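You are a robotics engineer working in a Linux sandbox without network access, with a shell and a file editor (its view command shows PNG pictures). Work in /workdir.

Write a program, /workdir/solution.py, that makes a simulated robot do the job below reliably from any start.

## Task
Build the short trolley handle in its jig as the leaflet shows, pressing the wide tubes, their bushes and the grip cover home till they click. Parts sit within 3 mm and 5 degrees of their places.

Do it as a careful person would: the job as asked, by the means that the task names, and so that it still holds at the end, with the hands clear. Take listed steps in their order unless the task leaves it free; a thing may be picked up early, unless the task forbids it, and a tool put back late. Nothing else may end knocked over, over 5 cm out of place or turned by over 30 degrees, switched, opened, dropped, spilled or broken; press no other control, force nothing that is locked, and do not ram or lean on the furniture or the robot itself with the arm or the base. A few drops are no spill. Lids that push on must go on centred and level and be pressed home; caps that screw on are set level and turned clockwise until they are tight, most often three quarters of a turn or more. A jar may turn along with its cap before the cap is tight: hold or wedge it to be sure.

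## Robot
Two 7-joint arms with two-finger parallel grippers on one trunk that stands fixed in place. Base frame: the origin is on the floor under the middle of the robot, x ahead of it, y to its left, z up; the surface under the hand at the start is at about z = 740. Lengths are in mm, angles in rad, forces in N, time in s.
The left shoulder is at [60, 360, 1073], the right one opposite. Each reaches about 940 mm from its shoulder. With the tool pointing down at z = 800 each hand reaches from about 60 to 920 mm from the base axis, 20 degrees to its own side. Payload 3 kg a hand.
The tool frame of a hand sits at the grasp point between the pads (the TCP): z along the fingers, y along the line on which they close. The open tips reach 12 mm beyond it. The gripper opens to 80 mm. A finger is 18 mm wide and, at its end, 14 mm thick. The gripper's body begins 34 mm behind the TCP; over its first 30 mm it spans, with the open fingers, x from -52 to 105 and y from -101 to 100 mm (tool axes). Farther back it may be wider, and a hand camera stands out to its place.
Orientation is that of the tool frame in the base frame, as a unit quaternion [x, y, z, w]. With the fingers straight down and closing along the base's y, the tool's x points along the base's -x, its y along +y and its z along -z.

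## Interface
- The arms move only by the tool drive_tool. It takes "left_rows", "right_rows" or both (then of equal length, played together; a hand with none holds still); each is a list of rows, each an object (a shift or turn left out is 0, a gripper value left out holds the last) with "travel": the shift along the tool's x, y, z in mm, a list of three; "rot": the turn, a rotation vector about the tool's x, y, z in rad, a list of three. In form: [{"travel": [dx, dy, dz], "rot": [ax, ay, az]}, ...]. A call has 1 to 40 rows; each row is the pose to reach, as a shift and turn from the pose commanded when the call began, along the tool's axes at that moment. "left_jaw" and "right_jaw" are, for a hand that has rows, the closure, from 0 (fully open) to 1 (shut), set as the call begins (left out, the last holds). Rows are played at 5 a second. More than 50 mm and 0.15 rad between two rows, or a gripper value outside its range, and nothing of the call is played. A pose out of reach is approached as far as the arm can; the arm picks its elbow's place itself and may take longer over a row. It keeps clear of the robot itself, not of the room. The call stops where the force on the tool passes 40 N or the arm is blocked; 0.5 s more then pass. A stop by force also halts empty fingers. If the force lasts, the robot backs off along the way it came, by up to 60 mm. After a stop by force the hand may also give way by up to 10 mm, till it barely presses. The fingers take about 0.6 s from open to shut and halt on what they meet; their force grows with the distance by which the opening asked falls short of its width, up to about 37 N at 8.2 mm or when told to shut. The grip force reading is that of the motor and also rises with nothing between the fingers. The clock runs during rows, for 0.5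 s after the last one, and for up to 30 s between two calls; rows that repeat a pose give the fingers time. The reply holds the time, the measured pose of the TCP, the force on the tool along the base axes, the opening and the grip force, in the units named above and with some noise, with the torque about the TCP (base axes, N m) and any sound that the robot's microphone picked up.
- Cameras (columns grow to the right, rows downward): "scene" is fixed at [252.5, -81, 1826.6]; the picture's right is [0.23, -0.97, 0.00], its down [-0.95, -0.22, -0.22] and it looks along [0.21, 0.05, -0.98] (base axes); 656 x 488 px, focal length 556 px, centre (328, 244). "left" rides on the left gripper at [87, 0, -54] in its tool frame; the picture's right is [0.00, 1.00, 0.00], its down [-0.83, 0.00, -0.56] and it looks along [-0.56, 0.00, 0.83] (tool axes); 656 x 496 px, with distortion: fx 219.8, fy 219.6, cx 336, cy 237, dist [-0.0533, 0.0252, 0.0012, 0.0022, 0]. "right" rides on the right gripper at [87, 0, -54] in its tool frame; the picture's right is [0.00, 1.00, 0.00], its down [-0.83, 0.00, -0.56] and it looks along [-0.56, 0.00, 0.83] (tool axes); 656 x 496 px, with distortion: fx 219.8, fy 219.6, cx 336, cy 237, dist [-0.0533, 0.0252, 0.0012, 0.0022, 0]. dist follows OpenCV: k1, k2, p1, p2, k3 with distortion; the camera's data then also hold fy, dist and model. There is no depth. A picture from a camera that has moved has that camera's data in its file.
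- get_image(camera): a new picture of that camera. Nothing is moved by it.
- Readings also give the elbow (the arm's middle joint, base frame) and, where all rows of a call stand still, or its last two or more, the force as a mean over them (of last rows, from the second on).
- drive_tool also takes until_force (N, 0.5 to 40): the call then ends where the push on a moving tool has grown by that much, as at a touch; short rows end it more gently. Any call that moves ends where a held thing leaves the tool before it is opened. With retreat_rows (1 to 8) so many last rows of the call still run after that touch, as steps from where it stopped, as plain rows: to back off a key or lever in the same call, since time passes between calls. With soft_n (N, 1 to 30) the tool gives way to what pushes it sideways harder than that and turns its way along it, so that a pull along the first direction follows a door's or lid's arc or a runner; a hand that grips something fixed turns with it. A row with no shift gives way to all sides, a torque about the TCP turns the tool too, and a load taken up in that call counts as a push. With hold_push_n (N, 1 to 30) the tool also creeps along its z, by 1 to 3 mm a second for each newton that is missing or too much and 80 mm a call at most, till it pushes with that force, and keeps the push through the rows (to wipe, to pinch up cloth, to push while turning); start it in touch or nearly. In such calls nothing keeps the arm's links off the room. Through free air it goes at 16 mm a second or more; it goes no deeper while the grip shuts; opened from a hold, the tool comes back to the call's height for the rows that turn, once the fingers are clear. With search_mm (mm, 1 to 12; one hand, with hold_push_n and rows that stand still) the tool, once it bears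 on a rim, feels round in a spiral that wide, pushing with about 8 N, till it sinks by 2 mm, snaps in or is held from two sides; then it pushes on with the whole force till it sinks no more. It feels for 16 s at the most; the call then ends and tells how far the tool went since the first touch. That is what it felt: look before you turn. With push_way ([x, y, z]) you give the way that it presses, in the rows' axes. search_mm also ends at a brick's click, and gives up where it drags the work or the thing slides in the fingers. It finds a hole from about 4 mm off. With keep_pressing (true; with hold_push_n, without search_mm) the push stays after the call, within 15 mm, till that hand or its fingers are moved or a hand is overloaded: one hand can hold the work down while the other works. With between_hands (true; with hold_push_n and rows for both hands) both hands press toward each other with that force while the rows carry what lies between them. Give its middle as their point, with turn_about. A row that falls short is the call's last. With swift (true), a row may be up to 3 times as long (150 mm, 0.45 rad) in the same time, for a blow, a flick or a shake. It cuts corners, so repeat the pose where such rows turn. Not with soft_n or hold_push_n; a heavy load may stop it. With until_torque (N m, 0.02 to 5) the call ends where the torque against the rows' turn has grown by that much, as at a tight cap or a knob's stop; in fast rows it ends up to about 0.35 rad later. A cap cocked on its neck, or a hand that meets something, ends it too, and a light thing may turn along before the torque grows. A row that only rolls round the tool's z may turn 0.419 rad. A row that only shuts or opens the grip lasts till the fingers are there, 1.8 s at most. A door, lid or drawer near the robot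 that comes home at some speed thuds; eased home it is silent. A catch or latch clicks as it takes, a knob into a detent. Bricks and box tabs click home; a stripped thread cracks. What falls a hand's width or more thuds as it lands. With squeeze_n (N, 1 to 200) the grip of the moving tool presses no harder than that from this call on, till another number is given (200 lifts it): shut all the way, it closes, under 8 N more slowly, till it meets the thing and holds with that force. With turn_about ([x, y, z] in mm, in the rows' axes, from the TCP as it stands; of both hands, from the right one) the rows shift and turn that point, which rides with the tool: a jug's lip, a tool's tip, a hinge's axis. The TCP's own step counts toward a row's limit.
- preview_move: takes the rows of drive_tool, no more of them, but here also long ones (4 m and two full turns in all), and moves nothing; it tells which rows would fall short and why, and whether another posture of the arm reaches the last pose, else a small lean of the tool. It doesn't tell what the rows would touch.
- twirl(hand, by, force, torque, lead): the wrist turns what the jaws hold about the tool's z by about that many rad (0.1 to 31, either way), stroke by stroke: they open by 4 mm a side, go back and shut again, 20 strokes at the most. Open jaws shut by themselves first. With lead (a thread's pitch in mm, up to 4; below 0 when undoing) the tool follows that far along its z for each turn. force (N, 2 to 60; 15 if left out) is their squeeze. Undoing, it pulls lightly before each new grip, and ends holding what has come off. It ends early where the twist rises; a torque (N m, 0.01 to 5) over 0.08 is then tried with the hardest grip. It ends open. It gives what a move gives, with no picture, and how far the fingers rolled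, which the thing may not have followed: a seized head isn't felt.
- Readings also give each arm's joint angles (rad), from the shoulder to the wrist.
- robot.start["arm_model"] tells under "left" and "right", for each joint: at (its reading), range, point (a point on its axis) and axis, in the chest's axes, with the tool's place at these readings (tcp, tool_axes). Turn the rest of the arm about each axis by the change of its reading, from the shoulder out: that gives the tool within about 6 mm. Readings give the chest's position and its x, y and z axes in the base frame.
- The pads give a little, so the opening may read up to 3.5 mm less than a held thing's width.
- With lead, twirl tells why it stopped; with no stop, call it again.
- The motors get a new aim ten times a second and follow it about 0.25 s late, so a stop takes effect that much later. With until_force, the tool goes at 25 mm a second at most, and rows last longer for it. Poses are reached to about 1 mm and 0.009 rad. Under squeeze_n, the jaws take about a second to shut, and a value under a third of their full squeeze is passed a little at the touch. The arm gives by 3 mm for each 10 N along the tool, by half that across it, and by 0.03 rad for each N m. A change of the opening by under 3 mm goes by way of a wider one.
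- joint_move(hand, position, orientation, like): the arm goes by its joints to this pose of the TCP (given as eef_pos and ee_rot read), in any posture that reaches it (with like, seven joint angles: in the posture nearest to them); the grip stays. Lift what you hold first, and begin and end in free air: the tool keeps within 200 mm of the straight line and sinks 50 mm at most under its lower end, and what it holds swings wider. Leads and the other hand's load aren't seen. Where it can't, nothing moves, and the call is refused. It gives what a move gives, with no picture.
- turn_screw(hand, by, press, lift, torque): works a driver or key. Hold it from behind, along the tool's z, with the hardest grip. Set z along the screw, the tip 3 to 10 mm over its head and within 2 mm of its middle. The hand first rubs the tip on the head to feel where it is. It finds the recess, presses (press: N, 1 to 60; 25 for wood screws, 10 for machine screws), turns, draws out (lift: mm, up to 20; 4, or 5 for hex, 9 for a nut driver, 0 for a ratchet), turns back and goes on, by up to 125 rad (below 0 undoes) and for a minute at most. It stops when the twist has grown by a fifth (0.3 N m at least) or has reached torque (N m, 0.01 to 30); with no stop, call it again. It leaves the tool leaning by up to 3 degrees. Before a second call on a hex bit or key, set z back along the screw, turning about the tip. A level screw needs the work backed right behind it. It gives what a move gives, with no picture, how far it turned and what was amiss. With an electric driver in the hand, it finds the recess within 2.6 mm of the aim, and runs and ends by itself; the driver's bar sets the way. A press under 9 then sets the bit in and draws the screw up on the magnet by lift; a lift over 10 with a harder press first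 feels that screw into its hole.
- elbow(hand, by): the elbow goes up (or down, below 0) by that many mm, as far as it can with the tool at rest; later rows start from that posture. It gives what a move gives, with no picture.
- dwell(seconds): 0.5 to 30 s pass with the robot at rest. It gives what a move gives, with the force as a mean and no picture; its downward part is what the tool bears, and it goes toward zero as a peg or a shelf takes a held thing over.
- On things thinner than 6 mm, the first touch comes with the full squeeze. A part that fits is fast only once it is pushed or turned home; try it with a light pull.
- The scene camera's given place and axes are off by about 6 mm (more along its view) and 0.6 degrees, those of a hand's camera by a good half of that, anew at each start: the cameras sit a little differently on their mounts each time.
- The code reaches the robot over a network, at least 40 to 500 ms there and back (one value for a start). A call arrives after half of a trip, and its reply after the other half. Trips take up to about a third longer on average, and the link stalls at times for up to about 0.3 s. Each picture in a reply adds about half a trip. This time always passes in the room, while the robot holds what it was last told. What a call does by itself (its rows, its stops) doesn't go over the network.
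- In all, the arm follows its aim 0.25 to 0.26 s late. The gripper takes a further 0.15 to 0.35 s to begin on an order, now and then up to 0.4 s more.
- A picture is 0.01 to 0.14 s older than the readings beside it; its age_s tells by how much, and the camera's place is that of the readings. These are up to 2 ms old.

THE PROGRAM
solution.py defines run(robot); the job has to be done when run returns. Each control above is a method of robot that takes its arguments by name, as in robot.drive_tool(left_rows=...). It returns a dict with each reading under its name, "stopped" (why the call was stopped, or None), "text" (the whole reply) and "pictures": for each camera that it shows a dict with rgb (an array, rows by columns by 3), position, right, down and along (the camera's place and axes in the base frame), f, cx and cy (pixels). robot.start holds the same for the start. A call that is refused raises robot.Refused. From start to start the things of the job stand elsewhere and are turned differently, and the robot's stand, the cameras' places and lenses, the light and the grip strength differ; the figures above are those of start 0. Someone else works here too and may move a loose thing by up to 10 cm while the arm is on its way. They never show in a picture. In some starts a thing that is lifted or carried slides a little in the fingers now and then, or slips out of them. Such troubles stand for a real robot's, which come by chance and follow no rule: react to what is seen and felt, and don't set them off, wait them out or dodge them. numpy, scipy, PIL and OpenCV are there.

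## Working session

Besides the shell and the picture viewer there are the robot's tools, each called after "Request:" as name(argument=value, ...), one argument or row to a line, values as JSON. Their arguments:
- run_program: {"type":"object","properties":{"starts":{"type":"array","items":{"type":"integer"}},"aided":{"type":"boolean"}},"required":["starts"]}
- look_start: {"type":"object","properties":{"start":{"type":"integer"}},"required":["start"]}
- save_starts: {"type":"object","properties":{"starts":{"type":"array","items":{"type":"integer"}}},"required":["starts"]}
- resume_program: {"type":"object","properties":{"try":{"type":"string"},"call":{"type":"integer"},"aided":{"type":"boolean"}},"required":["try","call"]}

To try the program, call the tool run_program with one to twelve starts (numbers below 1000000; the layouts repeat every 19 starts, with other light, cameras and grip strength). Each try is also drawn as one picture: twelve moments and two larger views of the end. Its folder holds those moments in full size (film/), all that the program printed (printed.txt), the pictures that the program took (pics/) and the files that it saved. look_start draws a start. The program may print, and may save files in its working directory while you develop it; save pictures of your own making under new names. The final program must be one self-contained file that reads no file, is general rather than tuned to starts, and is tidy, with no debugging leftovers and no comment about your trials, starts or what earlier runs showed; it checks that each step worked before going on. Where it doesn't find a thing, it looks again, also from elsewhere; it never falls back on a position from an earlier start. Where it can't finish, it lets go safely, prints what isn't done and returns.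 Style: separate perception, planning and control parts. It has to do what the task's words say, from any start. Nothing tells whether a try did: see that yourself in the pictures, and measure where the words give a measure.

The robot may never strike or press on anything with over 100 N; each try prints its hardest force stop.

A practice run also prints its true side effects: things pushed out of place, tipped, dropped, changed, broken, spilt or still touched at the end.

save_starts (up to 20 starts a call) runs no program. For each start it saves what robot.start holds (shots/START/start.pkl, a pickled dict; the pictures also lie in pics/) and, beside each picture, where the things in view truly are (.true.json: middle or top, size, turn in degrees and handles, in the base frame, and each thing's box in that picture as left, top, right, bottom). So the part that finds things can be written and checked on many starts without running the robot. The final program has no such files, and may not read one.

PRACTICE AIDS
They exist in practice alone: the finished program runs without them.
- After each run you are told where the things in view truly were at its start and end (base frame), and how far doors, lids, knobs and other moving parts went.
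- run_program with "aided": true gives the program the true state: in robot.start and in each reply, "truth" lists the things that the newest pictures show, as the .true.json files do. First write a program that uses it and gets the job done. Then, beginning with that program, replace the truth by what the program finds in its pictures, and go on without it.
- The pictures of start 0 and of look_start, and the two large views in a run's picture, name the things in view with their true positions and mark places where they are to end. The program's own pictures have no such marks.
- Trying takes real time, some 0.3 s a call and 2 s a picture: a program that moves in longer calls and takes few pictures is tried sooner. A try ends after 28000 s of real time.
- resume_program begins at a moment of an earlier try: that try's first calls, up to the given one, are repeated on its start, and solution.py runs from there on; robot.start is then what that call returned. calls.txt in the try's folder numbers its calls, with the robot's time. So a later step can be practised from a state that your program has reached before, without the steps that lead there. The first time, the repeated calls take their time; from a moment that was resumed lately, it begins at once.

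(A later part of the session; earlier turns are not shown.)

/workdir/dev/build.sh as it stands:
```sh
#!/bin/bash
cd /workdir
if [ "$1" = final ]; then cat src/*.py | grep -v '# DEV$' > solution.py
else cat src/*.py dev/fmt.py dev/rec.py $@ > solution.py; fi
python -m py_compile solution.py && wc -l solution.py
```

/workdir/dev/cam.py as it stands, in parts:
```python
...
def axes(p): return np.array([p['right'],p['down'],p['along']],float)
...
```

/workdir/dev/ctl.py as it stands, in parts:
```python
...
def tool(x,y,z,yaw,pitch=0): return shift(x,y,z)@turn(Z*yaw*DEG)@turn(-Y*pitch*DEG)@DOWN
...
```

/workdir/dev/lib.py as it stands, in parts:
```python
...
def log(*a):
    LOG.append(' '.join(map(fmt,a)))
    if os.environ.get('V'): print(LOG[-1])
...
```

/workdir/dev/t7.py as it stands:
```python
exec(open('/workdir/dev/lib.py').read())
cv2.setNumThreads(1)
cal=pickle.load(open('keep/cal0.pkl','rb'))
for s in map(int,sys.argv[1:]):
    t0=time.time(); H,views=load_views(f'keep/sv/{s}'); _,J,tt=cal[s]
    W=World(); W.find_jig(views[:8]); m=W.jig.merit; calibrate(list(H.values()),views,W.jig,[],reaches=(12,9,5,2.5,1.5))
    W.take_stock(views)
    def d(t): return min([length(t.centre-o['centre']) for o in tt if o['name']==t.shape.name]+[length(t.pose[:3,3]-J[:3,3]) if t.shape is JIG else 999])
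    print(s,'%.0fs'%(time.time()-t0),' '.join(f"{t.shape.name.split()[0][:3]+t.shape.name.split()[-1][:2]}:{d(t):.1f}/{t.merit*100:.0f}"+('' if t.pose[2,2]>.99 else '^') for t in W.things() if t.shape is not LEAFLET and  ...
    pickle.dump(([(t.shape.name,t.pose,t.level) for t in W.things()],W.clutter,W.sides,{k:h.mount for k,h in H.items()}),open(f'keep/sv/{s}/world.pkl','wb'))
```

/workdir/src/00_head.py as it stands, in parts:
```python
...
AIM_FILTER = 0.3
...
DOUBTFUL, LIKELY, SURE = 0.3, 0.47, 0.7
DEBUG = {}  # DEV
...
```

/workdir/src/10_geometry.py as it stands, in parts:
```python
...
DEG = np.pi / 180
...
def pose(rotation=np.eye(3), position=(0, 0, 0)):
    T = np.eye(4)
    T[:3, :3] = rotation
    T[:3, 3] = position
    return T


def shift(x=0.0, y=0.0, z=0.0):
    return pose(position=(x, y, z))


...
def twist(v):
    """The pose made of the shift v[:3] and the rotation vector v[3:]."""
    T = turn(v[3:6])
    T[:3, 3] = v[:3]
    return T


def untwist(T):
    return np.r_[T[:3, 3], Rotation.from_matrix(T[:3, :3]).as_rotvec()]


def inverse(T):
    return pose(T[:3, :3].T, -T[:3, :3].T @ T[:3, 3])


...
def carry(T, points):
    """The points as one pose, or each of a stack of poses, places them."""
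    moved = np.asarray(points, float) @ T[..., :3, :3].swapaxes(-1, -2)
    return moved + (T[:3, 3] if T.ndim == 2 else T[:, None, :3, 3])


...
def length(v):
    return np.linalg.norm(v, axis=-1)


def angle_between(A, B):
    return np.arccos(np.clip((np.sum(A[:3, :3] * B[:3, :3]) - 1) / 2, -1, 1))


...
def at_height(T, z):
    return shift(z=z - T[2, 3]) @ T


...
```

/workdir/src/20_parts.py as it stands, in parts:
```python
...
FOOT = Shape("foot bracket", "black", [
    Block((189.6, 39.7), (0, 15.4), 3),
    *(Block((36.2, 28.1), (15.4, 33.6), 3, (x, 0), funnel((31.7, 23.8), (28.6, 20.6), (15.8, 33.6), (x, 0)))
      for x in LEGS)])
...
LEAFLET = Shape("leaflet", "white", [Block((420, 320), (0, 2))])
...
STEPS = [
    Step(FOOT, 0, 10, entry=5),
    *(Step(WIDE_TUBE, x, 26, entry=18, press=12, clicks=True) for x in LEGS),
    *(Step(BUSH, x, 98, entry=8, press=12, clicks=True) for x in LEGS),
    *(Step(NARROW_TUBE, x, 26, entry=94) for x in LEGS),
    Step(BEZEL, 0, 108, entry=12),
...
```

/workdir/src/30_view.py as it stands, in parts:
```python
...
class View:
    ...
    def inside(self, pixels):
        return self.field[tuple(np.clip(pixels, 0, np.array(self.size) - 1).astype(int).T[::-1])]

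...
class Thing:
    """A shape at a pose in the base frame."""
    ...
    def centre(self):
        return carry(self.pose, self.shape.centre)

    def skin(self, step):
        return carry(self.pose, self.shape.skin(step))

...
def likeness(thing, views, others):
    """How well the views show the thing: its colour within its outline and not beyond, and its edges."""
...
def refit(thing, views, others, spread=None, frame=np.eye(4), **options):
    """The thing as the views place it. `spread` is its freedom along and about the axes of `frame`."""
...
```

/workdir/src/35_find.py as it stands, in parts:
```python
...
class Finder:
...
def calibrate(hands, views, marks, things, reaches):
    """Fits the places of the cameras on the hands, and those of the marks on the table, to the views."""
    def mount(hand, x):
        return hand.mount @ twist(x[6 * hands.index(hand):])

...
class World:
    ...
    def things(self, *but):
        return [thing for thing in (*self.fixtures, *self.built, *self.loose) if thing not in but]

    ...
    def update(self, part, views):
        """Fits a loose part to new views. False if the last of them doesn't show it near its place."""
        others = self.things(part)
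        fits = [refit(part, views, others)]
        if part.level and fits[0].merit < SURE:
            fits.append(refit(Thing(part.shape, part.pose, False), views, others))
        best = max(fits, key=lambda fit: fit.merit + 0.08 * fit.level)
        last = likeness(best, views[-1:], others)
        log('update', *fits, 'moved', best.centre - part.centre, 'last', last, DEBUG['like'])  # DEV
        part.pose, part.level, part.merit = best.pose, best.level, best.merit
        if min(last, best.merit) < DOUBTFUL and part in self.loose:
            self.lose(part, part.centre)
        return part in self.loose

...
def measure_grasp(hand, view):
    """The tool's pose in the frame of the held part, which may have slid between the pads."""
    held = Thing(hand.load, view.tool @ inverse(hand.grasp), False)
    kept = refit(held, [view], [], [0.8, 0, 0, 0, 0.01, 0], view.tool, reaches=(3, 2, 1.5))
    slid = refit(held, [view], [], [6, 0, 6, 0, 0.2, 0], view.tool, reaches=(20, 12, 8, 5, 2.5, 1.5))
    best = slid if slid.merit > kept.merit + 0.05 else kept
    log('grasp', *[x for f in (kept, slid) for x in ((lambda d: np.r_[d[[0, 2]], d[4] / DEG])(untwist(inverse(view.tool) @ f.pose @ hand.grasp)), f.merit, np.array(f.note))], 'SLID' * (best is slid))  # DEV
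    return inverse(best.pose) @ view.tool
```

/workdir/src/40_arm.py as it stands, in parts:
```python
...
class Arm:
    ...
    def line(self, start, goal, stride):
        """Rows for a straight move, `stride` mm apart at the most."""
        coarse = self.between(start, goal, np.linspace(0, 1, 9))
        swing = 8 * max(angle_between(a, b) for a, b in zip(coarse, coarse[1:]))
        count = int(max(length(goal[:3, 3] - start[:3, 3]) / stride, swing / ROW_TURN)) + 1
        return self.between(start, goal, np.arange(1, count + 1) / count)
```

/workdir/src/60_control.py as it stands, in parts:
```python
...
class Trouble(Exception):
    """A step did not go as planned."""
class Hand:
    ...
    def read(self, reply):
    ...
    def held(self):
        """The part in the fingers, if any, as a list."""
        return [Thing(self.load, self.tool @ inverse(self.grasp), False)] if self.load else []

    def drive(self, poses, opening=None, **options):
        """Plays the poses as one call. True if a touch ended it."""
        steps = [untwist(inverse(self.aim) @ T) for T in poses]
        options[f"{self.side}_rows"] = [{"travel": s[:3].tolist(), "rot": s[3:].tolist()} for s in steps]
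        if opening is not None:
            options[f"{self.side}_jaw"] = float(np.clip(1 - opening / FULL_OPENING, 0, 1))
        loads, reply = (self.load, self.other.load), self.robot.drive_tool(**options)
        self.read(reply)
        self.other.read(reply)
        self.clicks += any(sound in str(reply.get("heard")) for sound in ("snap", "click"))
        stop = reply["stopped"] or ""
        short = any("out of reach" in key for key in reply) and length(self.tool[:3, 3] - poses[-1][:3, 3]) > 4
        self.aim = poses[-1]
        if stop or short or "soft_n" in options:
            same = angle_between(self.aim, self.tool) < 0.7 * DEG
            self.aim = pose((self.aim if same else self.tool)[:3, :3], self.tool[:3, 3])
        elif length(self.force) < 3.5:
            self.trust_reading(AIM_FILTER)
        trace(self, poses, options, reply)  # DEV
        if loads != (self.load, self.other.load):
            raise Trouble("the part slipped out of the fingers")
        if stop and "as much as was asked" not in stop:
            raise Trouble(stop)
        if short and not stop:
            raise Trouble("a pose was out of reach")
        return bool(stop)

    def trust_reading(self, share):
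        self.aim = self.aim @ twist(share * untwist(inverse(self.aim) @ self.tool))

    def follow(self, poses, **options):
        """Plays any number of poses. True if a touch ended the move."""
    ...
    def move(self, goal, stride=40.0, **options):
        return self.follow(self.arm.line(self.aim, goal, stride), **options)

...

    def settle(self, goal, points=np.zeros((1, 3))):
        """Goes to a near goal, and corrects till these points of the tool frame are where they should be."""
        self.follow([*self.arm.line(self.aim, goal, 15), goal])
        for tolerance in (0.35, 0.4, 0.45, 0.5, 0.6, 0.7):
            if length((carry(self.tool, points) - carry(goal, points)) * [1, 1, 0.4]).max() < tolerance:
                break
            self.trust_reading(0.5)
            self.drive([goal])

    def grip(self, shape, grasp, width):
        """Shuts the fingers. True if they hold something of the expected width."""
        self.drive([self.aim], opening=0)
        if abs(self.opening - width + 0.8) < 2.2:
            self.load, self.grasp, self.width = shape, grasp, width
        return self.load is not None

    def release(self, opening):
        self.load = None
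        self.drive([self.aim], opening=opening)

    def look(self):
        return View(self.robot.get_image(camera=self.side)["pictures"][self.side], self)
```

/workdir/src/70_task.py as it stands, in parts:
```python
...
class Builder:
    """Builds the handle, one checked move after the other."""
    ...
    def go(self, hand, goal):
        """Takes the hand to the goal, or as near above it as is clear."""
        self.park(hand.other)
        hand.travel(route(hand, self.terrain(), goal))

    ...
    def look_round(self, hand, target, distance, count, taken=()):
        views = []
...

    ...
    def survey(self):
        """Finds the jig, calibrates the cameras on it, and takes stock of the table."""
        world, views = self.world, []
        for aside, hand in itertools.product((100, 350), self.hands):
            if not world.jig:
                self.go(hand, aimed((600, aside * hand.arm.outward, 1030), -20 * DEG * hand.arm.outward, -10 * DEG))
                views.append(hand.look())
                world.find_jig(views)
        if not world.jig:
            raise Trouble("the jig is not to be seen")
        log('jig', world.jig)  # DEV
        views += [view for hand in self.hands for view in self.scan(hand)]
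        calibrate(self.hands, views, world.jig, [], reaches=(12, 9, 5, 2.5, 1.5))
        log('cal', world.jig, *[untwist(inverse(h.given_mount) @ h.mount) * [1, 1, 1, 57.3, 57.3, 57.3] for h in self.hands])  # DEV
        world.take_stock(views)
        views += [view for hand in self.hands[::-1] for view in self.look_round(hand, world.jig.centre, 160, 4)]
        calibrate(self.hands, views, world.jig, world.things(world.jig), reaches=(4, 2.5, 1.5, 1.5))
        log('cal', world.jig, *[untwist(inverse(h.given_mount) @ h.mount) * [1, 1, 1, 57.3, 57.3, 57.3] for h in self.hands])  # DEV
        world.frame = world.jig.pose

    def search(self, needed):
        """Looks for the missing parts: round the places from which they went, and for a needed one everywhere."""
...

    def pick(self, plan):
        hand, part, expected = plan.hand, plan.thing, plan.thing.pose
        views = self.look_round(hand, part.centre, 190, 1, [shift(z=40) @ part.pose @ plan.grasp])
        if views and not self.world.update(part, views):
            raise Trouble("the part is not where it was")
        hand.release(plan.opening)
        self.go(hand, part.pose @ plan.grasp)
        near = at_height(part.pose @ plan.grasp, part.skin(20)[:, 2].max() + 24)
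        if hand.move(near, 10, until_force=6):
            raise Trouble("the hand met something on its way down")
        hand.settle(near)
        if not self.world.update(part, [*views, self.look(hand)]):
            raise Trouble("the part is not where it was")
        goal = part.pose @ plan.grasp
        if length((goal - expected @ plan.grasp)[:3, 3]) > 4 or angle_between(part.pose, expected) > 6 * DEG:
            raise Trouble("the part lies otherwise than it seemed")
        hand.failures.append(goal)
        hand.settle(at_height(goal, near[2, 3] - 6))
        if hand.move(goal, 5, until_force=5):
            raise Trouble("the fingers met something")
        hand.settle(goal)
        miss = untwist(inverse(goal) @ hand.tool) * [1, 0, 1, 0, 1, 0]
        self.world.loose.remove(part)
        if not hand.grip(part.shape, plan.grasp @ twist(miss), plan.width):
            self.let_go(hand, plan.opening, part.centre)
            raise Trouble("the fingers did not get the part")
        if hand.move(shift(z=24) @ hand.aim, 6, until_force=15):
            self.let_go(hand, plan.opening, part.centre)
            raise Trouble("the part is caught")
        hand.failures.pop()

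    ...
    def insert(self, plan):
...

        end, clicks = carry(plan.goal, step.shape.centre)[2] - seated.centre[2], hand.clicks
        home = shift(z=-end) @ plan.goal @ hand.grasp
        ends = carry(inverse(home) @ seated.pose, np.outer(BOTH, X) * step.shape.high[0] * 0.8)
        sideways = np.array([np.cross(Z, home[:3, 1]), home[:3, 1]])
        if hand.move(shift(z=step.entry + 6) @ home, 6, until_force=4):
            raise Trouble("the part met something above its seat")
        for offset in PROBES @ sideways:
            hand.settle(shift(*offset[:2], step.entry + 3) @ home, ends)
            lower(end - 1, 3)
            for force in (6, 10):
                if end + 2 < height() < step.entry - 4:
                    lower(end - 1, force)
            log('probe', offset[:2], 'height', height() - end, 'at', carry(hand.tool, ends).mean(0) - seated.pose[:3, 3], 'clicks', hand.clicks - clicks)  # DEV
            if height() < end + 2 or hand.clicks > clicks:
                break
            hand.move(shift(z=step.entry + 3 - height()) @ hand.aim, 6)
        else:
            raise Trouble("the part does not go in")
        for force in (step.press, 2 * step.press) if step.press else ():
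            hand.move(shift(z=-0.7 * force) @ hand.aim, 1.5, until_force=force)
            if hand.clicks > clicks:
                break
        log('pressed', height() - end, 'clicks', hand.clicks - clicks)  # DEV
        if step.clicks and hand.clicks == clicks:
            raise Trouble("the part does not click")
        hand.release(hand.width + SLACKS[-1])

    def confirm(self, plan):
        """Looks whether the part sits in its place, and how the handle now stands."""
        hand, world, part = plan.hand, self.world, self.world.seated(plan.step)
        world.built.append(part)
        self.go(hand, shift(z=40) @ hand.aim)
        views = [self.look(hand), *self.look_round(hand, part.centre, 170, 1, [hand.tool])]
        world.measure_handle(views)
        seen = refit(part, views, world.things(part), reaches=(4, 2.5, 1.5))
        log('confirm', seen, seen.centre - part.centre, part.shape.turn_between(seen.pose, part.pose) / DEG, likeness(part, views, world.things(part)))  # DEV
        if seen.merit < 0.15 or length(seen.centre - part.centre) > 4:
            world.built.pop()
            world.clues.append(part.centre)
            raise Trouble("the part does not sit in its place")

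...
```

```bash
cd /workdir && cat dev/e10.py dev/e11.py | cut -c1-220; for d in runs/013_start0 runs/014_start0; do echo == $d; grep -v '^ *$' $d/printed.txt | cut -c1-150 | head -50; done
```

```text
def show(tr,*names):
    for t in tr:
        if any(n in t['name'] for n in names) and t['centre'][2]>810: print('   TRUE',t['name'],t['centre'],t['yaw'],t['tilt'],t['foot_top_z'])
def near(tr,name,x,y): return min((t for t in tr if name in t['name']),key=lambda t:np.hypot(t['centre'][0]-x,t['centre'][1]-y))
def pick(a,x,y,z,yaw,w,name,H=930,**kw):
    a.go(at_height(a.aim,H)); a.go(tool(x,y,H,yaw),w=w+16); a.go(tool(x,y,max(z+40,860),yaw)); t=near(a.pic(name+'_look'),name,x,y); x,y=t['centre'][:2]
    if name not in('rod','return'): yaw+=(t['yaw']-yaw+90)%180-90
    a.go(tool(x,y,z+30,yaw)); a.go(tool(x,y,z+4,yaw)); a.go(tool(x,y,z,yaw)); a.pic(name+'_at')
    a.go(None,w=0,**kw); a.go(tool(x,y,H,yaw),'lifted'); a.pic(name+'_held')
    assert a.w>2
def down(a,y,yaw,H,z):
    a.go(tool(535,y,H,yaw))
    for d in (10,4,0): a.go(tool(535,y,z+d,yaw))
    assert a.w>2

def run(robot):
    L=A(robot,'left');R=A(robot,'right')
    def spy(n): return L.pic('spy_'+n)
    L.go(tool(400,300,900,-60,45))
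    spy('rod0')
    R.go(tool(535,67.5,998,90)); R.go(tool(535,67.5,985,90),'enter',step=2,until_force=3,soft_n=2);R.go(at_height(R.aim,925),'touch',step=4,until_force=3,soft_n=2)
    assert R.T[2,3]<940
    R.go(None,w=14); R.dz(30); show(R.pic('rod_in0'),'rod','shell')
    R.go(at_height(R.aim,1000)); G=tool(639,-334,850,60,25); R.go(at_height(G,1000),w=22); R.go(at_height(G,875)); R.go(at_height(G,854));R.go(G,'at'); R.pic('rodt_at'); R.go(None,'close',w=0); show(R.pic('rodt_closed'),
    G=tool(535,-70,1040,70,25); R.go(G)
    for z in (1005,999,996): R.go(at_height(G,z))
    R.log('pre'); tr=R.pic('rodt_pre'); show(tr,'rod'); spy('rod1')
    for dx,dy in [(0,0),(2,0),(-2,0),(0,2),(0,-2),(2,2),(-2,-2),(2,-2),(-2,2)]:
        R.go(shift(dx,dy)@at_height(G,995)); R.dz(-10,'enter',step=2,until_force=3,soft_n=2)
        if not R.last['stopped']: break
        R.dz(3)
    R.go(at_height(R.aim,935),'touch',step=4,until_force=3,soft_n=2)
    assert R.T[2,3]<940
    R.go(None,w=14); R.dz(30); show(R.pic('rod_in1'),'rod','shell'); spy('rods')
    pick(R,444,-226,760,-6,14,'bar',980); down(R,0,90,980,942); R.log('pre'); show(R.pic('bar_pre'),'bar'); spy('bar')
    for dx,dy in [(0,0),(1.5,0),(-1.5,0),(0,1.5),(0,-1.5)]:
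        R.go(tool(535+dx,dy,942,90)); R.go(at_height(R.aim,925),'touch',step=2,until_force=2,soft_n=2)
        if R.T[2,3]<935: break
        R.dz(3)
    R.go(None,w=26); R.dz(30); show(R.pic('bar_in'),'bar','rod','return','shell'); R.go(tool(400,-300,1000,60)); R.go(tool(400,-300,900,60,45))
    L.go(tool(450,300,1000,-90))
    pick(L,677,150,756,-112,34,'cover',1000); L.go(tool(535,0,1080,-90)); R.pic('cover_under'); down(L,0,-90,1000,952); L.log('pre'); show(L.pic('cover_pre'),'cover'); R.pic('spy_cover')
    for dx,dy in [(0,1.5),(0,0),(1.5,0),(-1.5,0),(0,-1.5)]:
        L.go(tool(535+dx,dy,940,-90)); L.go(at_height(L.aim,915),'touch',step=2,until_force=2,soft_n=2)
        if L.T[2,3]<925: break
        L.dz(3)
    for i in range(12):
        L.dz(-1,'press',hold=1)
        if L.F[2]>18: break
    L.go(pose(L.aim[:3,:3],L.T[:3,3])); L.go(None,w=50); L.dz(50); show(L.pic('cover_in'),''); R.pic('spy_done')
def show(tr,*names):
    for t in tr:
        if any(n in t['name'] for n in names) and t['centre'][2]>810: print('   TRUE',t['name'],t['centre'],t['yaw'],t['tilt'],t['foot_top_z'])
def near(tr,name,x,y): return min((t for t in tr if name in t['name']),key=lambda t:np.hypot(t['centre'][0]-x,t['centre'][1]-y))
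def pick(a,x,y,z,yaw,w,name,H=930,**kw):
    a.go(at_height(a.aim,H)); a.go(tool(x,y,H,yaw),w=w+16); a.go(tool(x,y,max(z+40,860),yaw)); t=near(a.pic(name+'_look'),name,x,y); x,y=t['centre'][:2]
    if name not in('rod','return'): yaw+=(t['yaw']-yaw+90)%180-90
    a.go(tool(x,y,z+30,yaw)); a.go(tool(x,y,z+4,yaw)); a.go(tool(x,y,z,yaw)); a.pic(name+'_at')
    a.go(None,w=0,**kw); a.go(tool(x,y,H,yaw),'lifted'); a.pic(name+'_held')
    assert a.w>2
def down(a,y,yaw,H,z):
    a.go(tool(535,y,H,yaw))
    for d in (10,4,0): a.go(tool(535,y,z+d,yaw))
    assert a.w>2

def run(robot):
    L=A(robot,'left');R=A(robot,'right')
    def present(a,b,s,x,y,z,yaw,w,name):
        d=z-740
        b.go(tool(520,-s*75,1060,s*90,50),w=80)
        pick(a,x,y,z,yaw,w,name,1000)
        a.go(tool(520,s*250,1040,-s*90)); a.go(tool(520,s*(d+20),1030,-s*90,85)); a.log('show'); b.pic('u_'+name+'0'); pickle.dump(a.T,open('t_'+name+'0.pkl','wb'))
        a.go(tool(520,s*(d+20),1030+d*.4,-s*70,60)); b.pic('u_'+name+'1'); pickle.dump(a.T,open('t_'+name+'1.pkl','wb'))
        a.go(tool(520,s*250,1040,-s*90)); a.go(tool(x,y,1000,yaw)); a.go(tool(x,y,z+28,yaw));a.go(tool(x,y,z+24,yaw)); a.go(tool(x,y,z,yaw),until_force=4); a.go(None,w=w+16); a.go(tool(x,y,1000,yaw))
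    L.go(tool(480,350,1050,-90))
    for p in [(419,268,755,-96,40,'foot'),(505,308,753.5,-88,40,'bezel'),(577,226,766,-92,34,'shell'),(677,150,756,-112,34,'cover')]: present(L,R,1,*p)
    R.go(tool(480,-350,1050,90))
    for p in [(576,-276,860,92,14,'narrow'),(734,-306,763.5,178,22,'bush'),(444,-226,760,-6,14,'bar')]: present(R,L,-1,*p)
== runs/013_start0
341 r enter    [534.4  67.8 985.6] e [-0.6  0.3  0.6] [-0.   -0.16 -0.08] F [-1.1 -0.8  0.4] [-0.02, 0.02, -0.02] w 4.7 36.9  
346 r touch    [534.7  67.4 925.4] e [-0.12 -0.19  0.4 ] [-0.   -0.11 -0.06] F [-0.2 -0.2 -0.2] [0.0, 0.0, 0.02] w 4.7 37.3  
   TRUE grip shell [535.0, -1.0, 896.0] 90.0 0 [874.0, 918.0]
   TRUE push rod [535.0, 69.0, 858.0] -89.0 0 [806.0, 911.0]
357 r at       [ 638.5 -333.5  849.9] e [-0.5  0.5 -0.1] [0.01 0.06 0.04] F [-1.2  0.5  0.4] [0.0, 0.01, -0.01] w 21.4 0.1  
359 r close    [ 638.5 -333.6  849.9] e [-0.35  0.25 -0.07] [0.   0.04 0.03] F [-0.3 -1.1  0. ] [-0.02, 0.05, 0.01] w 5.0 37.1  
   TRUE push rod [535.0, 69.0, 858.0] -89.0 0 [806.0, 911.0]
362 r lifted   [ 636.8 -335.8 1038.5] e [-2.2 -1.8 -1.5] [ 0.08 -0.05  0.13] F [-0.1 -0.7 -0.6] [-0.02, 0.0, 0.01] w 5.1 37.0  
   TRUE push rod [535.0, 69.0, 858.0] -89.0 0 [806.0, 911.0]
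   TRUE push rod [637.0, -336.0, 989.0] -88.0 0 [937.0, 1042.0]
368 r pre      [536.2 -70.  996. ] e [ 0.84 -0.    0.  ] [0.04 0.14 0.12] F [ 0.3 -0.1 -0.6] [-0.03, -0.01, 0.01] w 5.1 37.0  
   TRUE push rod [535.0, 69.0, 858.0] -89.0 0 [806.0, 911.0]
   TRUE push rod [536.0, -71.0, 946.0] -78.0 0 [894.0, 999.0]
373 r enter    [534.5 -70.  984.7] e [-0.44 -0.06 -0.24] [0.04 0.14 0.12] F [-0.2 -0.5 -0.4] [-0.01, -0.01, -0.02] w 5.1 37.4  
376 r touch    [534.2 -70.1 935.1] e [-0.61 -0.14  0.1 ] [0.03 0.1  0.08] F [-0.5  0.9 -0.3] [0.0, -0.02, 0.01] w 5.1 37.2  
   TRUE grip shell [535.0, -1.0, 896.0] 90.0 0 [874.0, 918.0]
   TRUE push rod [535.0, 69.0, 858.0] -89.0 0 [806.0, 911.0]
   TRUE push rod [535.0, -71.0, 858.0] -78.0 0 [806.0, 911.0]
394 r lifted   [ 442.5 -224.5  977.7] e [-1.5  1.5 -2.3] [ 0.01  0.11 -0.04] F [-0.1  0.5 -0.9] [0.02, 0.12, 0.01] w 13.3 37.1  
402 r pre      [536.3  -1.3 943.2] e [ 0.91 -0.91  0.84] [-0.11 -0.11 -0.06] F [-0.3 -0.5 -0.3] [-0.03, 0.04, -0.03] w 13.3 37.3  
   TRUE button bar [536.0, -2.0, 934.0] -90.0 0 [923.0, 944.0]
406 r touch    [535.5  -1.  931.7] e [ 0.35 -0.55  6.7 ] [-0.06 -0.06 -0.06] F [0.3 1.3 0.7] [-0.04, -0.03, -0.02] w 13.3 36.6 ): the force on the too
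   TRUE grip shell [535.0, -1.0, 896.0] 90.0 0 [874.0, 918.0]
   TRUE button bar [536.0, -1.0, 922.0] -90.0 0 [912.0, 932.0]
   TRUE push rod [535.0, 69.0, 858.0] -89.0 0 [806.0, 911.0]
   TRUE push rod [535.0, -71.0, 858.0] -78.0 0 [806.0, 911.0]
   TRUE return spring [535.0, -31.0, 901.0] -92.0 0 [890.0, 912.0]
432 l lifted   [ 673.8  151.  1000.7] e [-3.2  1.   0.7] [ 0.32 -0.06 -0.08] F [ 0.2  0.3 -1.6] [-0.01, 0.02, 0.03] w 33.2 36.7  
440 l pre      [535.7   0.1 951.7] e [ 0.49  0.07 -0.21] [0.11 0.23 0.23] F [0.5 0.3 0. ] [0.01, 0.0, 0.01] w 33.2 37.1  
   TRUE grip cover [536.0, -2.0, 945.0] 90.0 0 [935.0, 955.0]
445 l touch    [535.6   0.9 920.5] e [ 0.51 -0.63  5.5 ] [ 0.08 -0.03 -0.11] F [-1.  -0.3  0.9] [0.01, 0.03, 0.01] w 33.2 37.6 ): the force on the too
447 l press    [535.6   0.9 920.4] e [0.  0.  0.9] [ 0.08 -0.03 -0.11] F [0.  0.2 2.1] [0.05, 0.05, 0.02] w 33.2 36.9  
448 l press    [535.3   1.1 919.4] e [-0.3   0.2   0.63] [ 0.14  0.06 -0.08] F [1.  0.3 2.3] [0.09, 0.04, 0.03] w 33.2 36.9  {'heard': 'snap'}
450 l press    [535.5   0.9 919.4] e [-0.1   0.    1.63] [-0.02 -0.1  -0.08] F [-1.   0.6  6.1] [0.12, 0.09, 0.0] w 33.2 37.4  
451 l press    [535.7   0.7 919.4] e [ 0.1  -0.2   2.63] [ 0.06 -0.02 -0.08] F [-2.4  1.   8.4] [0.1, 0.09, -0.05] w 33.2 37.2  
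452 l press    [535.8   0.7 919.4] e [ 0.2  -0.2   3.63] [-0.02 -0.1  -0.08] F [-1.1  1.4  6.9] [0.11, 0.12, -0.01] w 33.2 37.0  
453 l press    [536.    0.3 919.4] e [ 0.4  -0.6   4.63] [ 0.06 -0.02 -0.08] F [-0.7  1.4 10.5] [0.13, 0.15, -0.03] w 33.2 37.3  
455 l press    [536.1   0.4 919.4] e [ 0.5  -0.5   5.63] [-0.02 -0.1  -0.08] F [-1.5  1.2 11.7] [0.11, 0.15, -0.06] w 33.2 36.6  
456 l press    [536.2   0.4 919.4] e [ 0.6  -0.5   6.63] [-0.02 -0.1  -0.08] F [-0.8  0.4 12.3] [0.13, 0.13, -0.04] w 33.2 37.0  
457 l press    [536.3   0.4 919.4] e [ 0.7  -0.5   7.63] [-0.02 -0.1  -0.08] F [-2.   1.  14.4] [0.12, 0.17, -0.03] w 33.2 36.7  
459 l press    [536.    0.3 919.4] e [ 0.4  -0.6   8.63] [-0.11 -0.02 -0.08] F [-1.3  1.  15.7] [0.15, 0.18, -0.01] w 33.2 36.8  
460 l press    [536.4   0.3 919.3] e [ 0.8  -0.6   9.53] [-0.02 -0.1  -0.08] F [-3.4  1.3 17.8] [0.12, 0.21, -0.06] w 33.2 37.1  
461 l press    [536.2   0.3 919.3] e [ 0.6  -0.6  10.53] [-0.02 -0.1  -0.08] F [-1.9  1.5 19.7] [0.18, 0.2, -0.03] w 33.2 37.4  
   TRUE top bezel [535.0, 0.0, 854.0] -90.0 0 [848.0, 860.0]
   TRUE grip shell [536.0, -1.0, 896.0] 90.0 0 [874.0, 918.0]
   TRUE button bar [536.0, -2.0, 922.0] -90.0 0 [912.0, 932.0]
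   TRUE narrow tube [536.0, 69.0, 826.0] -90.0 0 [766.0, 886.0]
   TRUE push rod [536.0, 68.0, 858.0] -89.0 0 [806.0, 911.0]
   TRUE narrow tube [536.0, -71.0, 826.0] -90.0 0 [766.0, 886.0]
   TRUE push rod [535.0, -71.0, 858.0] -78.0 0 [806.0, 911.0]
== runs/014_start0
21 l lifted   [423.6 269.5 999. ] e [ 4.6  1.5 -1. ] [ 0.    0.   -0.09] F [-0.5 -1.4 -1.5] [0.03, 0.03, 0.04] w 39.5 37.1  
26 l show     [ 520.    36.2 1028.2] e [ 0.    0.84 -1.26] [ 0.12 -0.01 -0.03] F [-0.8  0.6 -0.3] [0.04, -0.01, 0.03] w 39.5 37.0  
54 l          [506.2 309.4 764.4] e [1.2 1.4 6.9] [0.16 0.   0.06] F [-0.7  1.5  1.9] [0.0, 0.07, 0.01] w 55.6 0.1 : the force on the tool passed i 
56 l          [506.4 307.7 764.4] e [ 1.4 -0.3 10.9] [0.97 0.02 0.22] F [-0.4 -0.6  3.1] [-0.03, -0.05, 0.04] w 0.1 27.8 : the force on the tool passe
59 l lifted   [505.5 308.5 999.7] e [ 0.5  0.5 -0.3] [ 0.89 -0.07  0.22] F [ 0.3 -0.2  0.2] [0.0, 0.0, 0.0] w 28.8 0.0  
64 l show     [ 521.9   33.4 1029.3] e [ 1.33 -0.07 -0.49] [ 0.17  0.11 -0.31] F [-0.2 -1.9  0.1] [-0.02, 0.03, 0.01] w 28.8 0.0  
95 l lifted   [575.9 227.1 997.5] e [-1.1  1.1 -2.5] [ 0.    0.16 -0.06] F [0.  0.7 0. ] [0.02, 0.02, -0.01] w 33.7 37.1  
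100 l show     [ 518.3   45.7 1031.2] e [-1.19 -0.21  0.84] [ 0.16 -0.29 -0.07] F [ 0.   0.3 -1.6] [0.0, -0.02, 0.0] w 33.7 36.4  
134 l lifted   [677.8 150.3 997.5] e [ 0.8  0.3 -2.5] [-0.1  -0.06 -0.4 ] F [ 0.8 -0.2 -0.5] [-0.01, 0.0, -0.01] w 33.2 37.0  
141 l show     [ 519.6   35.5 1033.4] e [-0.28 -0.35  2.38] [0.11 0.07 0.21] F [-1.  -0.1 -1. ] [0.0, -0.01, -0.01] w 33.2 36.9  
177 r lifted   [ 577.  -275.7 1000.6] e [1.  0.3 0.6] [0.08 0.08 0.06] F [ 0.1 -0.3 -0.1] [-0.01, 0.04, 0.01] w 13.3 36.6  
182 r show     [ 519.5 -140.7 1030.6] e [-0.35 -0.49  0.42] [-0.   -0.05 -0.  ] F [-0.9 -0.4 -0.5] [-0.03, -0.01, -0.04] w 13.3 37.1  
213 r lifted   [ 734.2 -306.9  999.4] e [ 0.2 -0.9 -0.6] [-0.23  0.12 -0.05] F [-0.7  0.1  0.1] [0.0, -0.01, -0.01] w 21.3 36.8  
219 r show     [ 521.2  -42.5 1028.6] e [ 0.84  0.7  -0.98] [-0.08  0.11 -0.08] F [ 0.  -0.6  0. ] [0.02, -0.01, 0.01] w 21.3 38.1  
253 r lifted   [511.   29.9 796.9] e [  67.   255.9 -203.1] [ 0.13  0.12 86.75] F [-0.6  0.6 -0.6] [-0.03, -0.04, 0.05] w 0.2 28.0  {'right hand out o
Traceback (most recent call last):
  File "solution.py", line 214, in run
    for p in [(576,-276,860,92,14,'narrow'),(734,-306,763.5,178,22,'bush'),(444,-226,760,-6,14,'bar')]: present(R,L,-1,*p)
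                                                                                                        ~~~~~~~^^^^^^^^^^^
  File "solution.py", line 207, in present
    pick(a,x,y,z,yaw,w,name,1000)
    ~~~~^^^^^^^^^^^^^^^^^^^^^^^^^
  File "solution.py", line 196, in pick
    assert a.w>2
           ^^^^^
AssertionError
```

```bash
cd /workdir && python - <<'EOF'
import re
def sub(f,a,b):
    s=open(f).read(); assert s.count(a)==1,(f,a,s.count(a)); open(f,'w').write(s.replace(a,b))
T='src/70_task.py'; C='src/60_control.py'; F='src/35_find.py'
sub(T,"calibrate(self.hands, views, world.jig, [], reaches=(12, 9, 5, 2.5, 1.5))","calibrate(self.hands, views, [world.jig], [], reaches=(12, 9, 5, 2.5, 1.5))")
sub(T,"        calibrate(self.hands, views, world.jig, world.things(world.jig), reaches=(4, 2.5, 1.5, 1.5))",
"""        marks = [thing for thing in world.things() if thing.level and not thing.shape.round and thing.shape is not LEAFLET]
        calibrate(self.hands, views, marks, world.things(), reaches=(4, 2.5, 1.5, 1.5))""")
sub('dev/t7.py',"views,W.jig,[]","views,[W.jig],[]")
sub(C,"""            self.trust_reading(AIM_FILTER)
""","""            self.trust_reading(min(AIM_FILTER + length(steps[-1][:3]) / 300, 0.85))
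""")
sub(C,"""        self.aim = self.aim @ twist(share * untwist(inverse(self.aim) @ self.tool))""",
"""        self.aim = self.aim @ twist(np.repeat([share, AIM_FILTER / 2], 3) * untwist(inverse(self.aim) @ self.tool))""")
sub(C,"return self.follow(self.arm.line(self.aim, goal, stride), **options)","return self.follow([*self.arm.line(self.aim, goal, stride), goal], **options)")
s=open(C).read(); a=s.index("    def settle("); b=s.index("    def grip(")
open(C,'w').write(s[:a]+'''    def settle(self, goal, tolerance):
        """Corrects the pose till it is so near the goal, along each of the tool's axes."""
        for _ in range(4):
            if np.all(np.abs((inverse(goal) @ self.tool)[:3, 3]) < tolerance):
                break
            self.drive([goal, goal])

'''+s[b:])
s=open(T).read(); a=s.index("    def pick("); b=s.index("        miss = untwist")
open(T,'w').write(s[:a]+'''    def pick(self, plan):
        hand, part, expected = plan.hand, plan.thing, plan.thing.pose
        views = self.look_round(hand, part.centre, 190, 2 - part.level, [shift(z=40) @ part.pose @ plan.grasp])
        if views and not self.world.update(part, views):
            raise Trouble("the part is not where it was")
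        hand.release(plan.opening)
        near = at_height(part.pose @ plan.grasp, part.skin(20)[:, 2].max() + 24)
        self.go(hand, near)
        if hand.move(near, 10, until_force=6):
            raise Trouble("the hand met something on its way down")
        if not self.world.update(part, [*views, self.look(hand)]):
            raise Trouble("the part is not where it was")
        goal = part.pose @ plan.grasp
        if length((goal - expected @ plan.grasp)[:3, 3]) > 4 or angle_between(part.pose, expected) > 6 * DEG:
            raise Trouble("the part lies otherwise than it seemed")
        hand.failures.append(goal)
        hand.move(at_height(goal, near[2, 3] - 6))
        if hand.move(goal, 5, until_force=5):
            raise Trouble("the fingers met something")
        hand.settle(goal, (1.5, 0.5, 1))
'''+s[b:])
sub(T,"""            raise Trouble("the fingers did not get the part")
""","""            raise Trouble("the fingers did not get the part")
        hand.look(); log('GRIP', part.shape.name, hand.side, hand.grasp.round(5).tolist())  # DEV
""")
sub(T,"""            hand.settle(shift(*offset[:2], step.entry + 3) @ home, ends)
            lower(end - 1, 3)
            for force in (6, 10):
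                if end + 2 < height() < step.entry - 4:
                    lower(end - 1, force)""","""            hand.move(shift(*offset[:2], step.entry + 3) @ home)
            lower(end - 1, 3)
            for force in (6, 10):
                if end + 2 < height() < step.entry - 1:
                    lower(end - 1, force)""")
sub(T,"if height() < end + 2 or hand.clicks > clicks:","if height() < end + 2:")
sub(T,"""        for force in (step.press, 2 * step.press) if step.press else ():
            hand.move(shift(z=-0.7 * force) @ hand.aim, 1.5, until_force=force)
            if hand.clicks > clicks:""","""        for force in (step.press, 2 * step.press) if step.press else ():
            hand.move(shift(z=-0.7 * force) @ hand.aim, 1.5, until_force=force)
            if hand.clicks > clicks or not step.clicks:""")
s=open(T).read(); a=s.index("        seen = refit(part, views"); b=s.index("            world.built.pop()")
open(T,'w').write(s[:a]+'''        merits = [likeness(Thing(part.shape, shift(z=rise) @ part.pose), views, world.things(part))
                  for rise in np.arange(0, plan.step.drop + 10, 3)]
        log('confirm', np.array(merits))  # DEV
        if merits[0] < 0.15:
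'''+s[b:])
sub(F,"""        fits = [refit(part, views, others)]
        if part.level and fits[0].merit < SURE:
            fits.append(refit(Thing(part.shape, part.pose, False), views, others))""","""        fits = [refit(part, views, others, None if part.level else [3, 3, 0.5, 0.05, 0.05, 0.05])]
        if part.level and fits[0].merit < SURE and len(views) > 1:
            fits.append(refit(Thing(part.shape, part.pose, False), views, others))""")
s=open(F).read(); a=s.index("    kept = refit(held")
open(F,'w').write(s[:a]+'''    kept = refit(held, [view], [], [0.5, 0, 0, 0, 0.01, 0], view.tool, reaches=(3, 2, 1.5))
    log('grasp', *[x for f in (kept,) for x in ((lambda d: np.r_[d[[0, 2]], d[4] / DEG])(untwist(inverse(view.tool) @ f.pose @ hand.grasp)), f.merit, np.array(f.note))])  # DEV
    return hand.grasp
''')
EOF
cat > dev/x1.py <<'EOF'

# ---- experiment: ways of feeling parts in ----
CALL_LIMIT = 1500
_insert = Builder.insert
_rng = np.random.default_rng(1)
def insert(self, plan):
    hand, step, seated = plan.hand, plan.step, self.world.seated(plan.step)
    height = lambda: hand.held()[0].centre[2] - seated.centre[2]
    end = carry(plan.goal, step.shape.centre)[2] - seated.centre[2]
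    home = shift(z=-end) @ plan.goal @ hand.grasp
    floor = max(step.entry - 6, 2.5); inside = lambda: height() < max(step.entry - 4, 3.4)
    def lower(force, soft): hand.move(shift(z=floor - height() - (force > 3) * 1.0) @ hand.aim, 2, until_force=force, soft_n=soft)
    at = lambda: (self.world.frame[:3, :3].T @ (hand.tool - home)[:3, 3])[:2].round(1)
    if step not in DEBUG and step.shape is not FOOT:
        DEBUG[step] = 1
        for k in range(3 if sum(s.shape is step.shape for s in STEPS) > 1 else 5):
            a = _rng.uniform(0, 7); off = _rng.uniform(0.8, 2.8) * np.array([np.cos(a), np.sin(a)]); out = []
            hand.move(shift(*off, step.entry + 6) @ home, 6, until_force=4); hand.move(shift(*off, step.entry + 3) @ home)
            lower(3, 2); out += ['A', at(), height() - step.entry]
            if not inside():
                hand.drive([hand.aim] * 8, hold_push_n=5, soft_n=1, push_way=(-hand.aim[2, :3]).tolist()) if step.entry > 15 and k == 0 else lower(7, 1)
                hand.aim = pose(hand.aim[:3, :3], hand.tool[:3, 3])
                out += ['H' if step.entry > 15 and k == 0 else 'B', at(), height() - step.entry]
            for r in (1, 2):
                if not inside():
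                    c = shift(z=-2) @ hand.aim
                    hand.drive([c] + [shift(r * np.cos(b), r * np.sin(b)) @ c for b in np.arange(9) * np.pi / 4] + [c, c])
                    out += [f'W{r}', height() - step.entry, hand.force.round(0)]
                    lower(3, 1); out += [at(), height() - step.entry]
            log('TRIAL', step.shape.name, 'OK' if inside() else 'NO', *out, 'clicks', hand.clicks)
            if hand.move(shift(z=step.entry + 5 - height()) @ hand.aim, 3, until_force=6, soft_n=2):
                log('TRIAL stuck'); hand.move(shift(z=-8 - height()) @ hand.aim, 2, until_force=12); hand.release(hand.width + 9); return
    _insert(self, plan)
Builder.insert = insert
EOF
sed -i "s/    def release(self, opening):/    def release(self, opening):/" src/60_control.py; python - <<'EOF'
s=open('/workdir/src/70_task.py').read()
s=s.replace("        world.frame = world.jig.pose\n","        world.frame = world.jig.pose\n        log('MOUNTS', [h.mount.round(6).tolist() for h in self.hands])  # DEV\n")
open('/workdir/src/70_task.py','w').write(s)
EOF
dev/build.sh
```

```text
1872 solution.py
```

Request:
run_program(
  starts=[0,2,5,6],
  aided=true,
)

```text
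start 0: the program ran to its end; ended at 317 s after 118 calls; force stops 1, the hardest at 40 N; side effects: none; picture: runs/018_start0/film.png
truly, at the start (base frame, mm): foot bracket middle [419.0, 268.0, 757.0], turned -96.0 degrees; top bezel middle [505.0, 308.0, 746.0], turned -88.0 degrees; grip shell middle [577.0, 226.0, 762.0], turned 88.0 degrees; button bar middle [444.0, -226.0, 750.0], turned 174.0 degrees; narrow tube middle [576.0, -276.0, 808.0], turned -88.0 degrees; push rod middle [579.0, -336.0, 800.0], turned -88.0 degrees; return spring middle [460.0, -271.0, 751.0], turned 56.0 degrees; narrow tube middle [636.0, -274.0, 808.0], turned -88.0 degrees; push rod middle [639.0, -334.0, 800.0], turned -88.0 degrees; return spring middle [786.0, -329.0, 751.0], turned -7.0 degrees; grip cover middle [677.0, 150.0, 749.0], turned 68.0 degrees; wide tube middle [627.0, -130.0, 780.0], turned -136.0 degrees; guide bush middle [414.0, -67.0, 751.0], turned 110.0 degrees; wide tube middle [712.0, -20.0, 780.0], turned 39.0 degrees; guide bush middle [734.0, -306.0, 751.0], turned 178.0 degrees; spring stand middle [495.0, -352.0, 748.0], turned -90.0 degrees
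truly, at the end (base frame, mm): foot bracket middle [535.0, 0.0, 767.0], turned -90.0 degrees; top bezel middle [505.0, 308.0, 746.0], turned -88.0 degrees; grip shell middle [577.0, 226.0, 762.0], turned 88.0 degrees; button bar middle [444.0, -226.0, 750.0], turned 174.0 degrees; narrow tube middle [576.0, -276.0, 808.0], turned -88.0 degrees; push rod middle [579.0, -336.0, 800.0], turned -88.0 degrees; return spring middle [460.0, -271.0, 751.0], turned 56.0 degrees; narrow tube middle [636.0, -274.0, 808.0], turned -88.0 degrees; push rod middle [639.0, -334.0, 800.0], turned -88.0 degrees; return spring middle [786.0, -329.0, 751.0], turned -7.0 degrees; grip cover middle [677.0, 150.0, 749.0], turned 68.0 degrees; wide tube middle [627.0, -130.0, 780.0], turned -136.0 degrees; guide bush middle [414.0, -67.0, 751.0], turned 110.0 degrees; wide tube middle [712.0, -20.0, 780.0], turned 39.0 degrees; guide bush middle [734.0, -306.0, 751.0], turned 178.0 degrees; spring stand middle [495.0, -352.0, 748.0], turned -90.0 degrees
76 foot bracket: stopped in row 3 (left hand): the force on the tool pass
117 wide tube: the part is not to be found, or not to be got at
117 wide tube: the part is not to be found, or not to be got at
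117 wide tube: the part is not to be found, or not to be got at
117 wide tube: the part is not to be found, or not to be got at
117 wide tube: the part is not to be found, or not to be got at
117 Giving up: the wide tube could not be fitted
119 calls, real 274 s, robot 161 s, cpu 85 s

start 2: the program ran to its end; ended at 827 s after 412 calls; force stops 0; side effects: none; picture: runs/018_start2/film.png
truly, at the start (base frame, mm): foot bracket middle [459.0, 417.0, 757.0], turned -95.0 degrees; top bezel middle [593.0, 519.0, 746.0], turned 92.0 degrees; grip shell middle [599.0, 332.0, 762.0], turned 147.0 degrees; button bar middle [454.0, -204.0, 750.0], turned -82.0 degrees; narrow tube middle [657.0, -32.0, 808.0], turned -118.0 degrees; push rod middle [629.0, -85.0, 800.0], turned -118.0 degrees; return spring middle [497.0, 118.0, 751.0], turned -97.0 degrees; narrow tube middle [710.0, -60.0, 808.0], turned -118.0 degrees; push rod middle [682.0, -113.0, 800.0], turned -118.0 degrees; return spring middle [740.0, -245.0, 751.0], turned 59.0 degrees; grip cover middle [746.0, 523.0, 749.0], turned 51.0 degrees; wide tube middle [486.0, 179.0, 780.0], turned 91.0 degrees; guide bush middle [703.0, 209.0, 751.0], turned -149.0 degrees; wide tube middle [695.0, -242.0, 780.0], turned -143.0 degrees; guide bush middle [481.0, -62.0, 751.0], turned -49.0 degrees; spring stand middle [545.0, -202.0, 748.0], turned -90.0 degrees
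truly, at the end (base frame, mm): foot bracket middle [585.0, 150.0, 767.0], turned -90.0 degrees; top bezel middle [585.0, 150.0, 854.0], turned 90.0 degrees; grip shell middle [585.0, 150.0, 896.0], turned 90.0 degrees; button bar middle [585.0, 150.0, 922.0], turned -90.0 degrees; narrow tube middle [585.0, 80.0, 826.0], turned -90.0 degrees; narrow tube middle [585.0, 220.0, 826.0], turned -90.0 degrees; grip cover middle [585.0, 150.0, 914.0], turned -90.0 degrees; wide tube middle [585.0, 220.0, 806.0], turned 90.0 degrees; guide bush middle [585.0, 220.0, 849.0], turned -90.0 degrees; wide tube middle [585.0, 80.0, 806.0], turned -90.0 degrees; guide bush middle [585.0, 80.0, 849.0], turned -90.0 degrees
412 The handle is built.
413 calls, real 618 s, robot 502 s, cpu 90 s

start 5: the program ran to its end; ended at 1044 s after 504 calls; force stops 0; side effects: none; picture: runs/018_start5/film.png
truly, at the start (base frame, mm): foot bracket middle [466.0, 191.0, 757.0], turned -99.0 degrees; top bezel middle [558.0, 299.0, 746.0], turned -89.0 degrees; grip shell middle [619.0, 244.0, 762.0], turned -94.0 degrees; button bar middle [564.0, -135.0, 750.0], turned 173.0 degrees; narrow tube middle [647.0, -273.0, 808.0], turned -92.0 degrees; push rod middle [644.0, -333.0, 800.0], turned -92.0 degrees; return spring middle [790.0, -262.0, 751.0], turned 150.0 degrees; narrow tube middle [707.0, -275.0, 808.0], turned -92.0 degrees; push rod middle [704.0, -335.0, 800.0], turned -92.0 degrees; return spring middle [529.0, -263.0, 751.0], turned -56.0 degrees; grip cover middle [804.0, 302.0, 749.0], turned 29.0 degrees; wide tube middle [441.0, -292.0, 780.0], turned 39.0 degrees; guide bush middle [463.0, -217.0, 751.0], turned -109.0 degrees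; wide tube middle [786.0, -357.0, 780.0], turned -6.0 degrees; guide bush middle [611.0, -420.0, 751.0], turned -54.0 degrees; spring stand middle [545.0, -352.0, 748.0], turned -90.0 degrees
truly, at the end (base frame, mm): foot bracket middle [585.0, 0.0, 767.0], turned -90.0 degrees; top bezel middle [586.0, 0.0, 854.0], turned -90.0 degrees; grip shell middle [586.0, 0.0, 896.0], turned -90.0 degrees; button bar middle [586.0, 0.0, 922.0], turned 90.0 degrees; narrow tube middle [586.0, -70.0, 826.0], turned -90.0 degrees; narrow tube middle [585.0, 70.0, 826.0], turned -90.0 degrees; grip cover middle [586.0, 0.0, 914.0], turned -90.0 degrees; wide tube middle [585.0, -70.0, 806.0], turned 90.0 degrees; guide bush middle [585.0, -70.0, 849.0], turned -90.0 degrees; wide tube middle [585.0, 70.0, 806.0], turned 90.0 degrees; guide bush middle [585.0, 70.0, 849.0], turned -90.0 degrees; spring stand middle [545.0, -352.0, 748.0], turned -90.0 degrees
119 wide tube: the part slipped out of the fingers
504 The handle is built.
505 calls, real 733 s, robot 628 s, cpu 81 s

start 6: the program ran to its end; ended at 408 s after 214 calls; force stops 0; side effects: th bush0 is still touched; picture: runs/018_start6/film.png
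truly, at the start (base frame, mm): foot bracket middle [514.0, 313.0, 757.0], turned 100.0 degrees; top bezel middle [619.0, 428.0, 746.0], turned -92.0 degrees; grip shell middle [781.0, 242.0, 762.0], turned 89.0 degrees; button bar middle [517.0, -177.0, 750.0], turned -72.0 degrees; narrow tube middle [679.0, -111.0, 808.0], turned -96.0 degrees; push rod middle [673.0, -171.0, 800.0], turned -96.0 degrees; return spring middle [497.0, 97.0, 751.0], turned -175.0 degrees; narrow tube middle [739.0, -118.0, 808.0], turned -96.0 degrees; push rod middle [733.0, -177.0, 800.0], turned -96.0 degrees; return spring middle [846.0, 5.0, 751.0], turned 19.0 degrees; grip cover middle [709.0, 335.0, 749.0], turned 100.0 degrees; wide tube middle [822.0, -65.0, 780.0], turned -14.0 degrees; guide bush middle [609.0, -292.0, 751.0], turned 126.0 degrees; wide tube middle [833.0, 165.0, 780.0], turned 176.0 degrees; guide bush middle [749.0, 82.0, 751.0], turned -49.0 degrees; spring stand middle [595.0, -202.0, 748.0], turned -90.0 degrees
truly, at the end (base frame, mm): foot bracket middle [635.0, 150.0, 767.0], turned 90.0 degrees; top bezel middle [619.0, 428.0, 746.0], turned -92.0 degrees; grip shell middle [781.0, 242.0, 762.0], turned 89.0 degrees; button bar middle [517.0, -177.0, 750.0], turned -72.0 degrees; narrow tube middle [679.0, -111.0, 808.0], turned -96.0 degrees; push rod middle [673.0, -171.0, 800.0], turned -96.0 degrees; return spring middle [497.0, 97.0, 751.0], turned -175.0 degrees; narrow tube middle [739.0, -118.0, 808.0], turned -96.0 degrees; push rod middle [733.0, -177.0, 800.0], turned -96.0 degrees; return spring middle [846.0, 5.0, 751.0], turned 19.0 degrees; grip cover middle [709.0, 335.0, 749.0], turned 100.0 degrees; wide tube middle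 [635.0, 220.0, 806.0], turned 90.0 degrees; guide bush middle [366.0, -521.0, 1027.0], turned 1.0 degrees; wide tube middle [635.0, 80.0, 806.0], turned 90.0 degrees; guide bush middle [635.0, 80.0, 849.0], turned -90.0 degrees
72 foot bracket: the part slipped out of the fingers
198 guide bush: a pose was out of reach
199 guide bush: a pose was out of reach
200 guide bush: a pose was out of reach
201 guide bush: a pose was out of reach
202 guide bush: a pose was out of reach
213 Giving up: the guide bush could not be fitted
215 calls, real 321 s, robot 237 s, cpu 63 s
```

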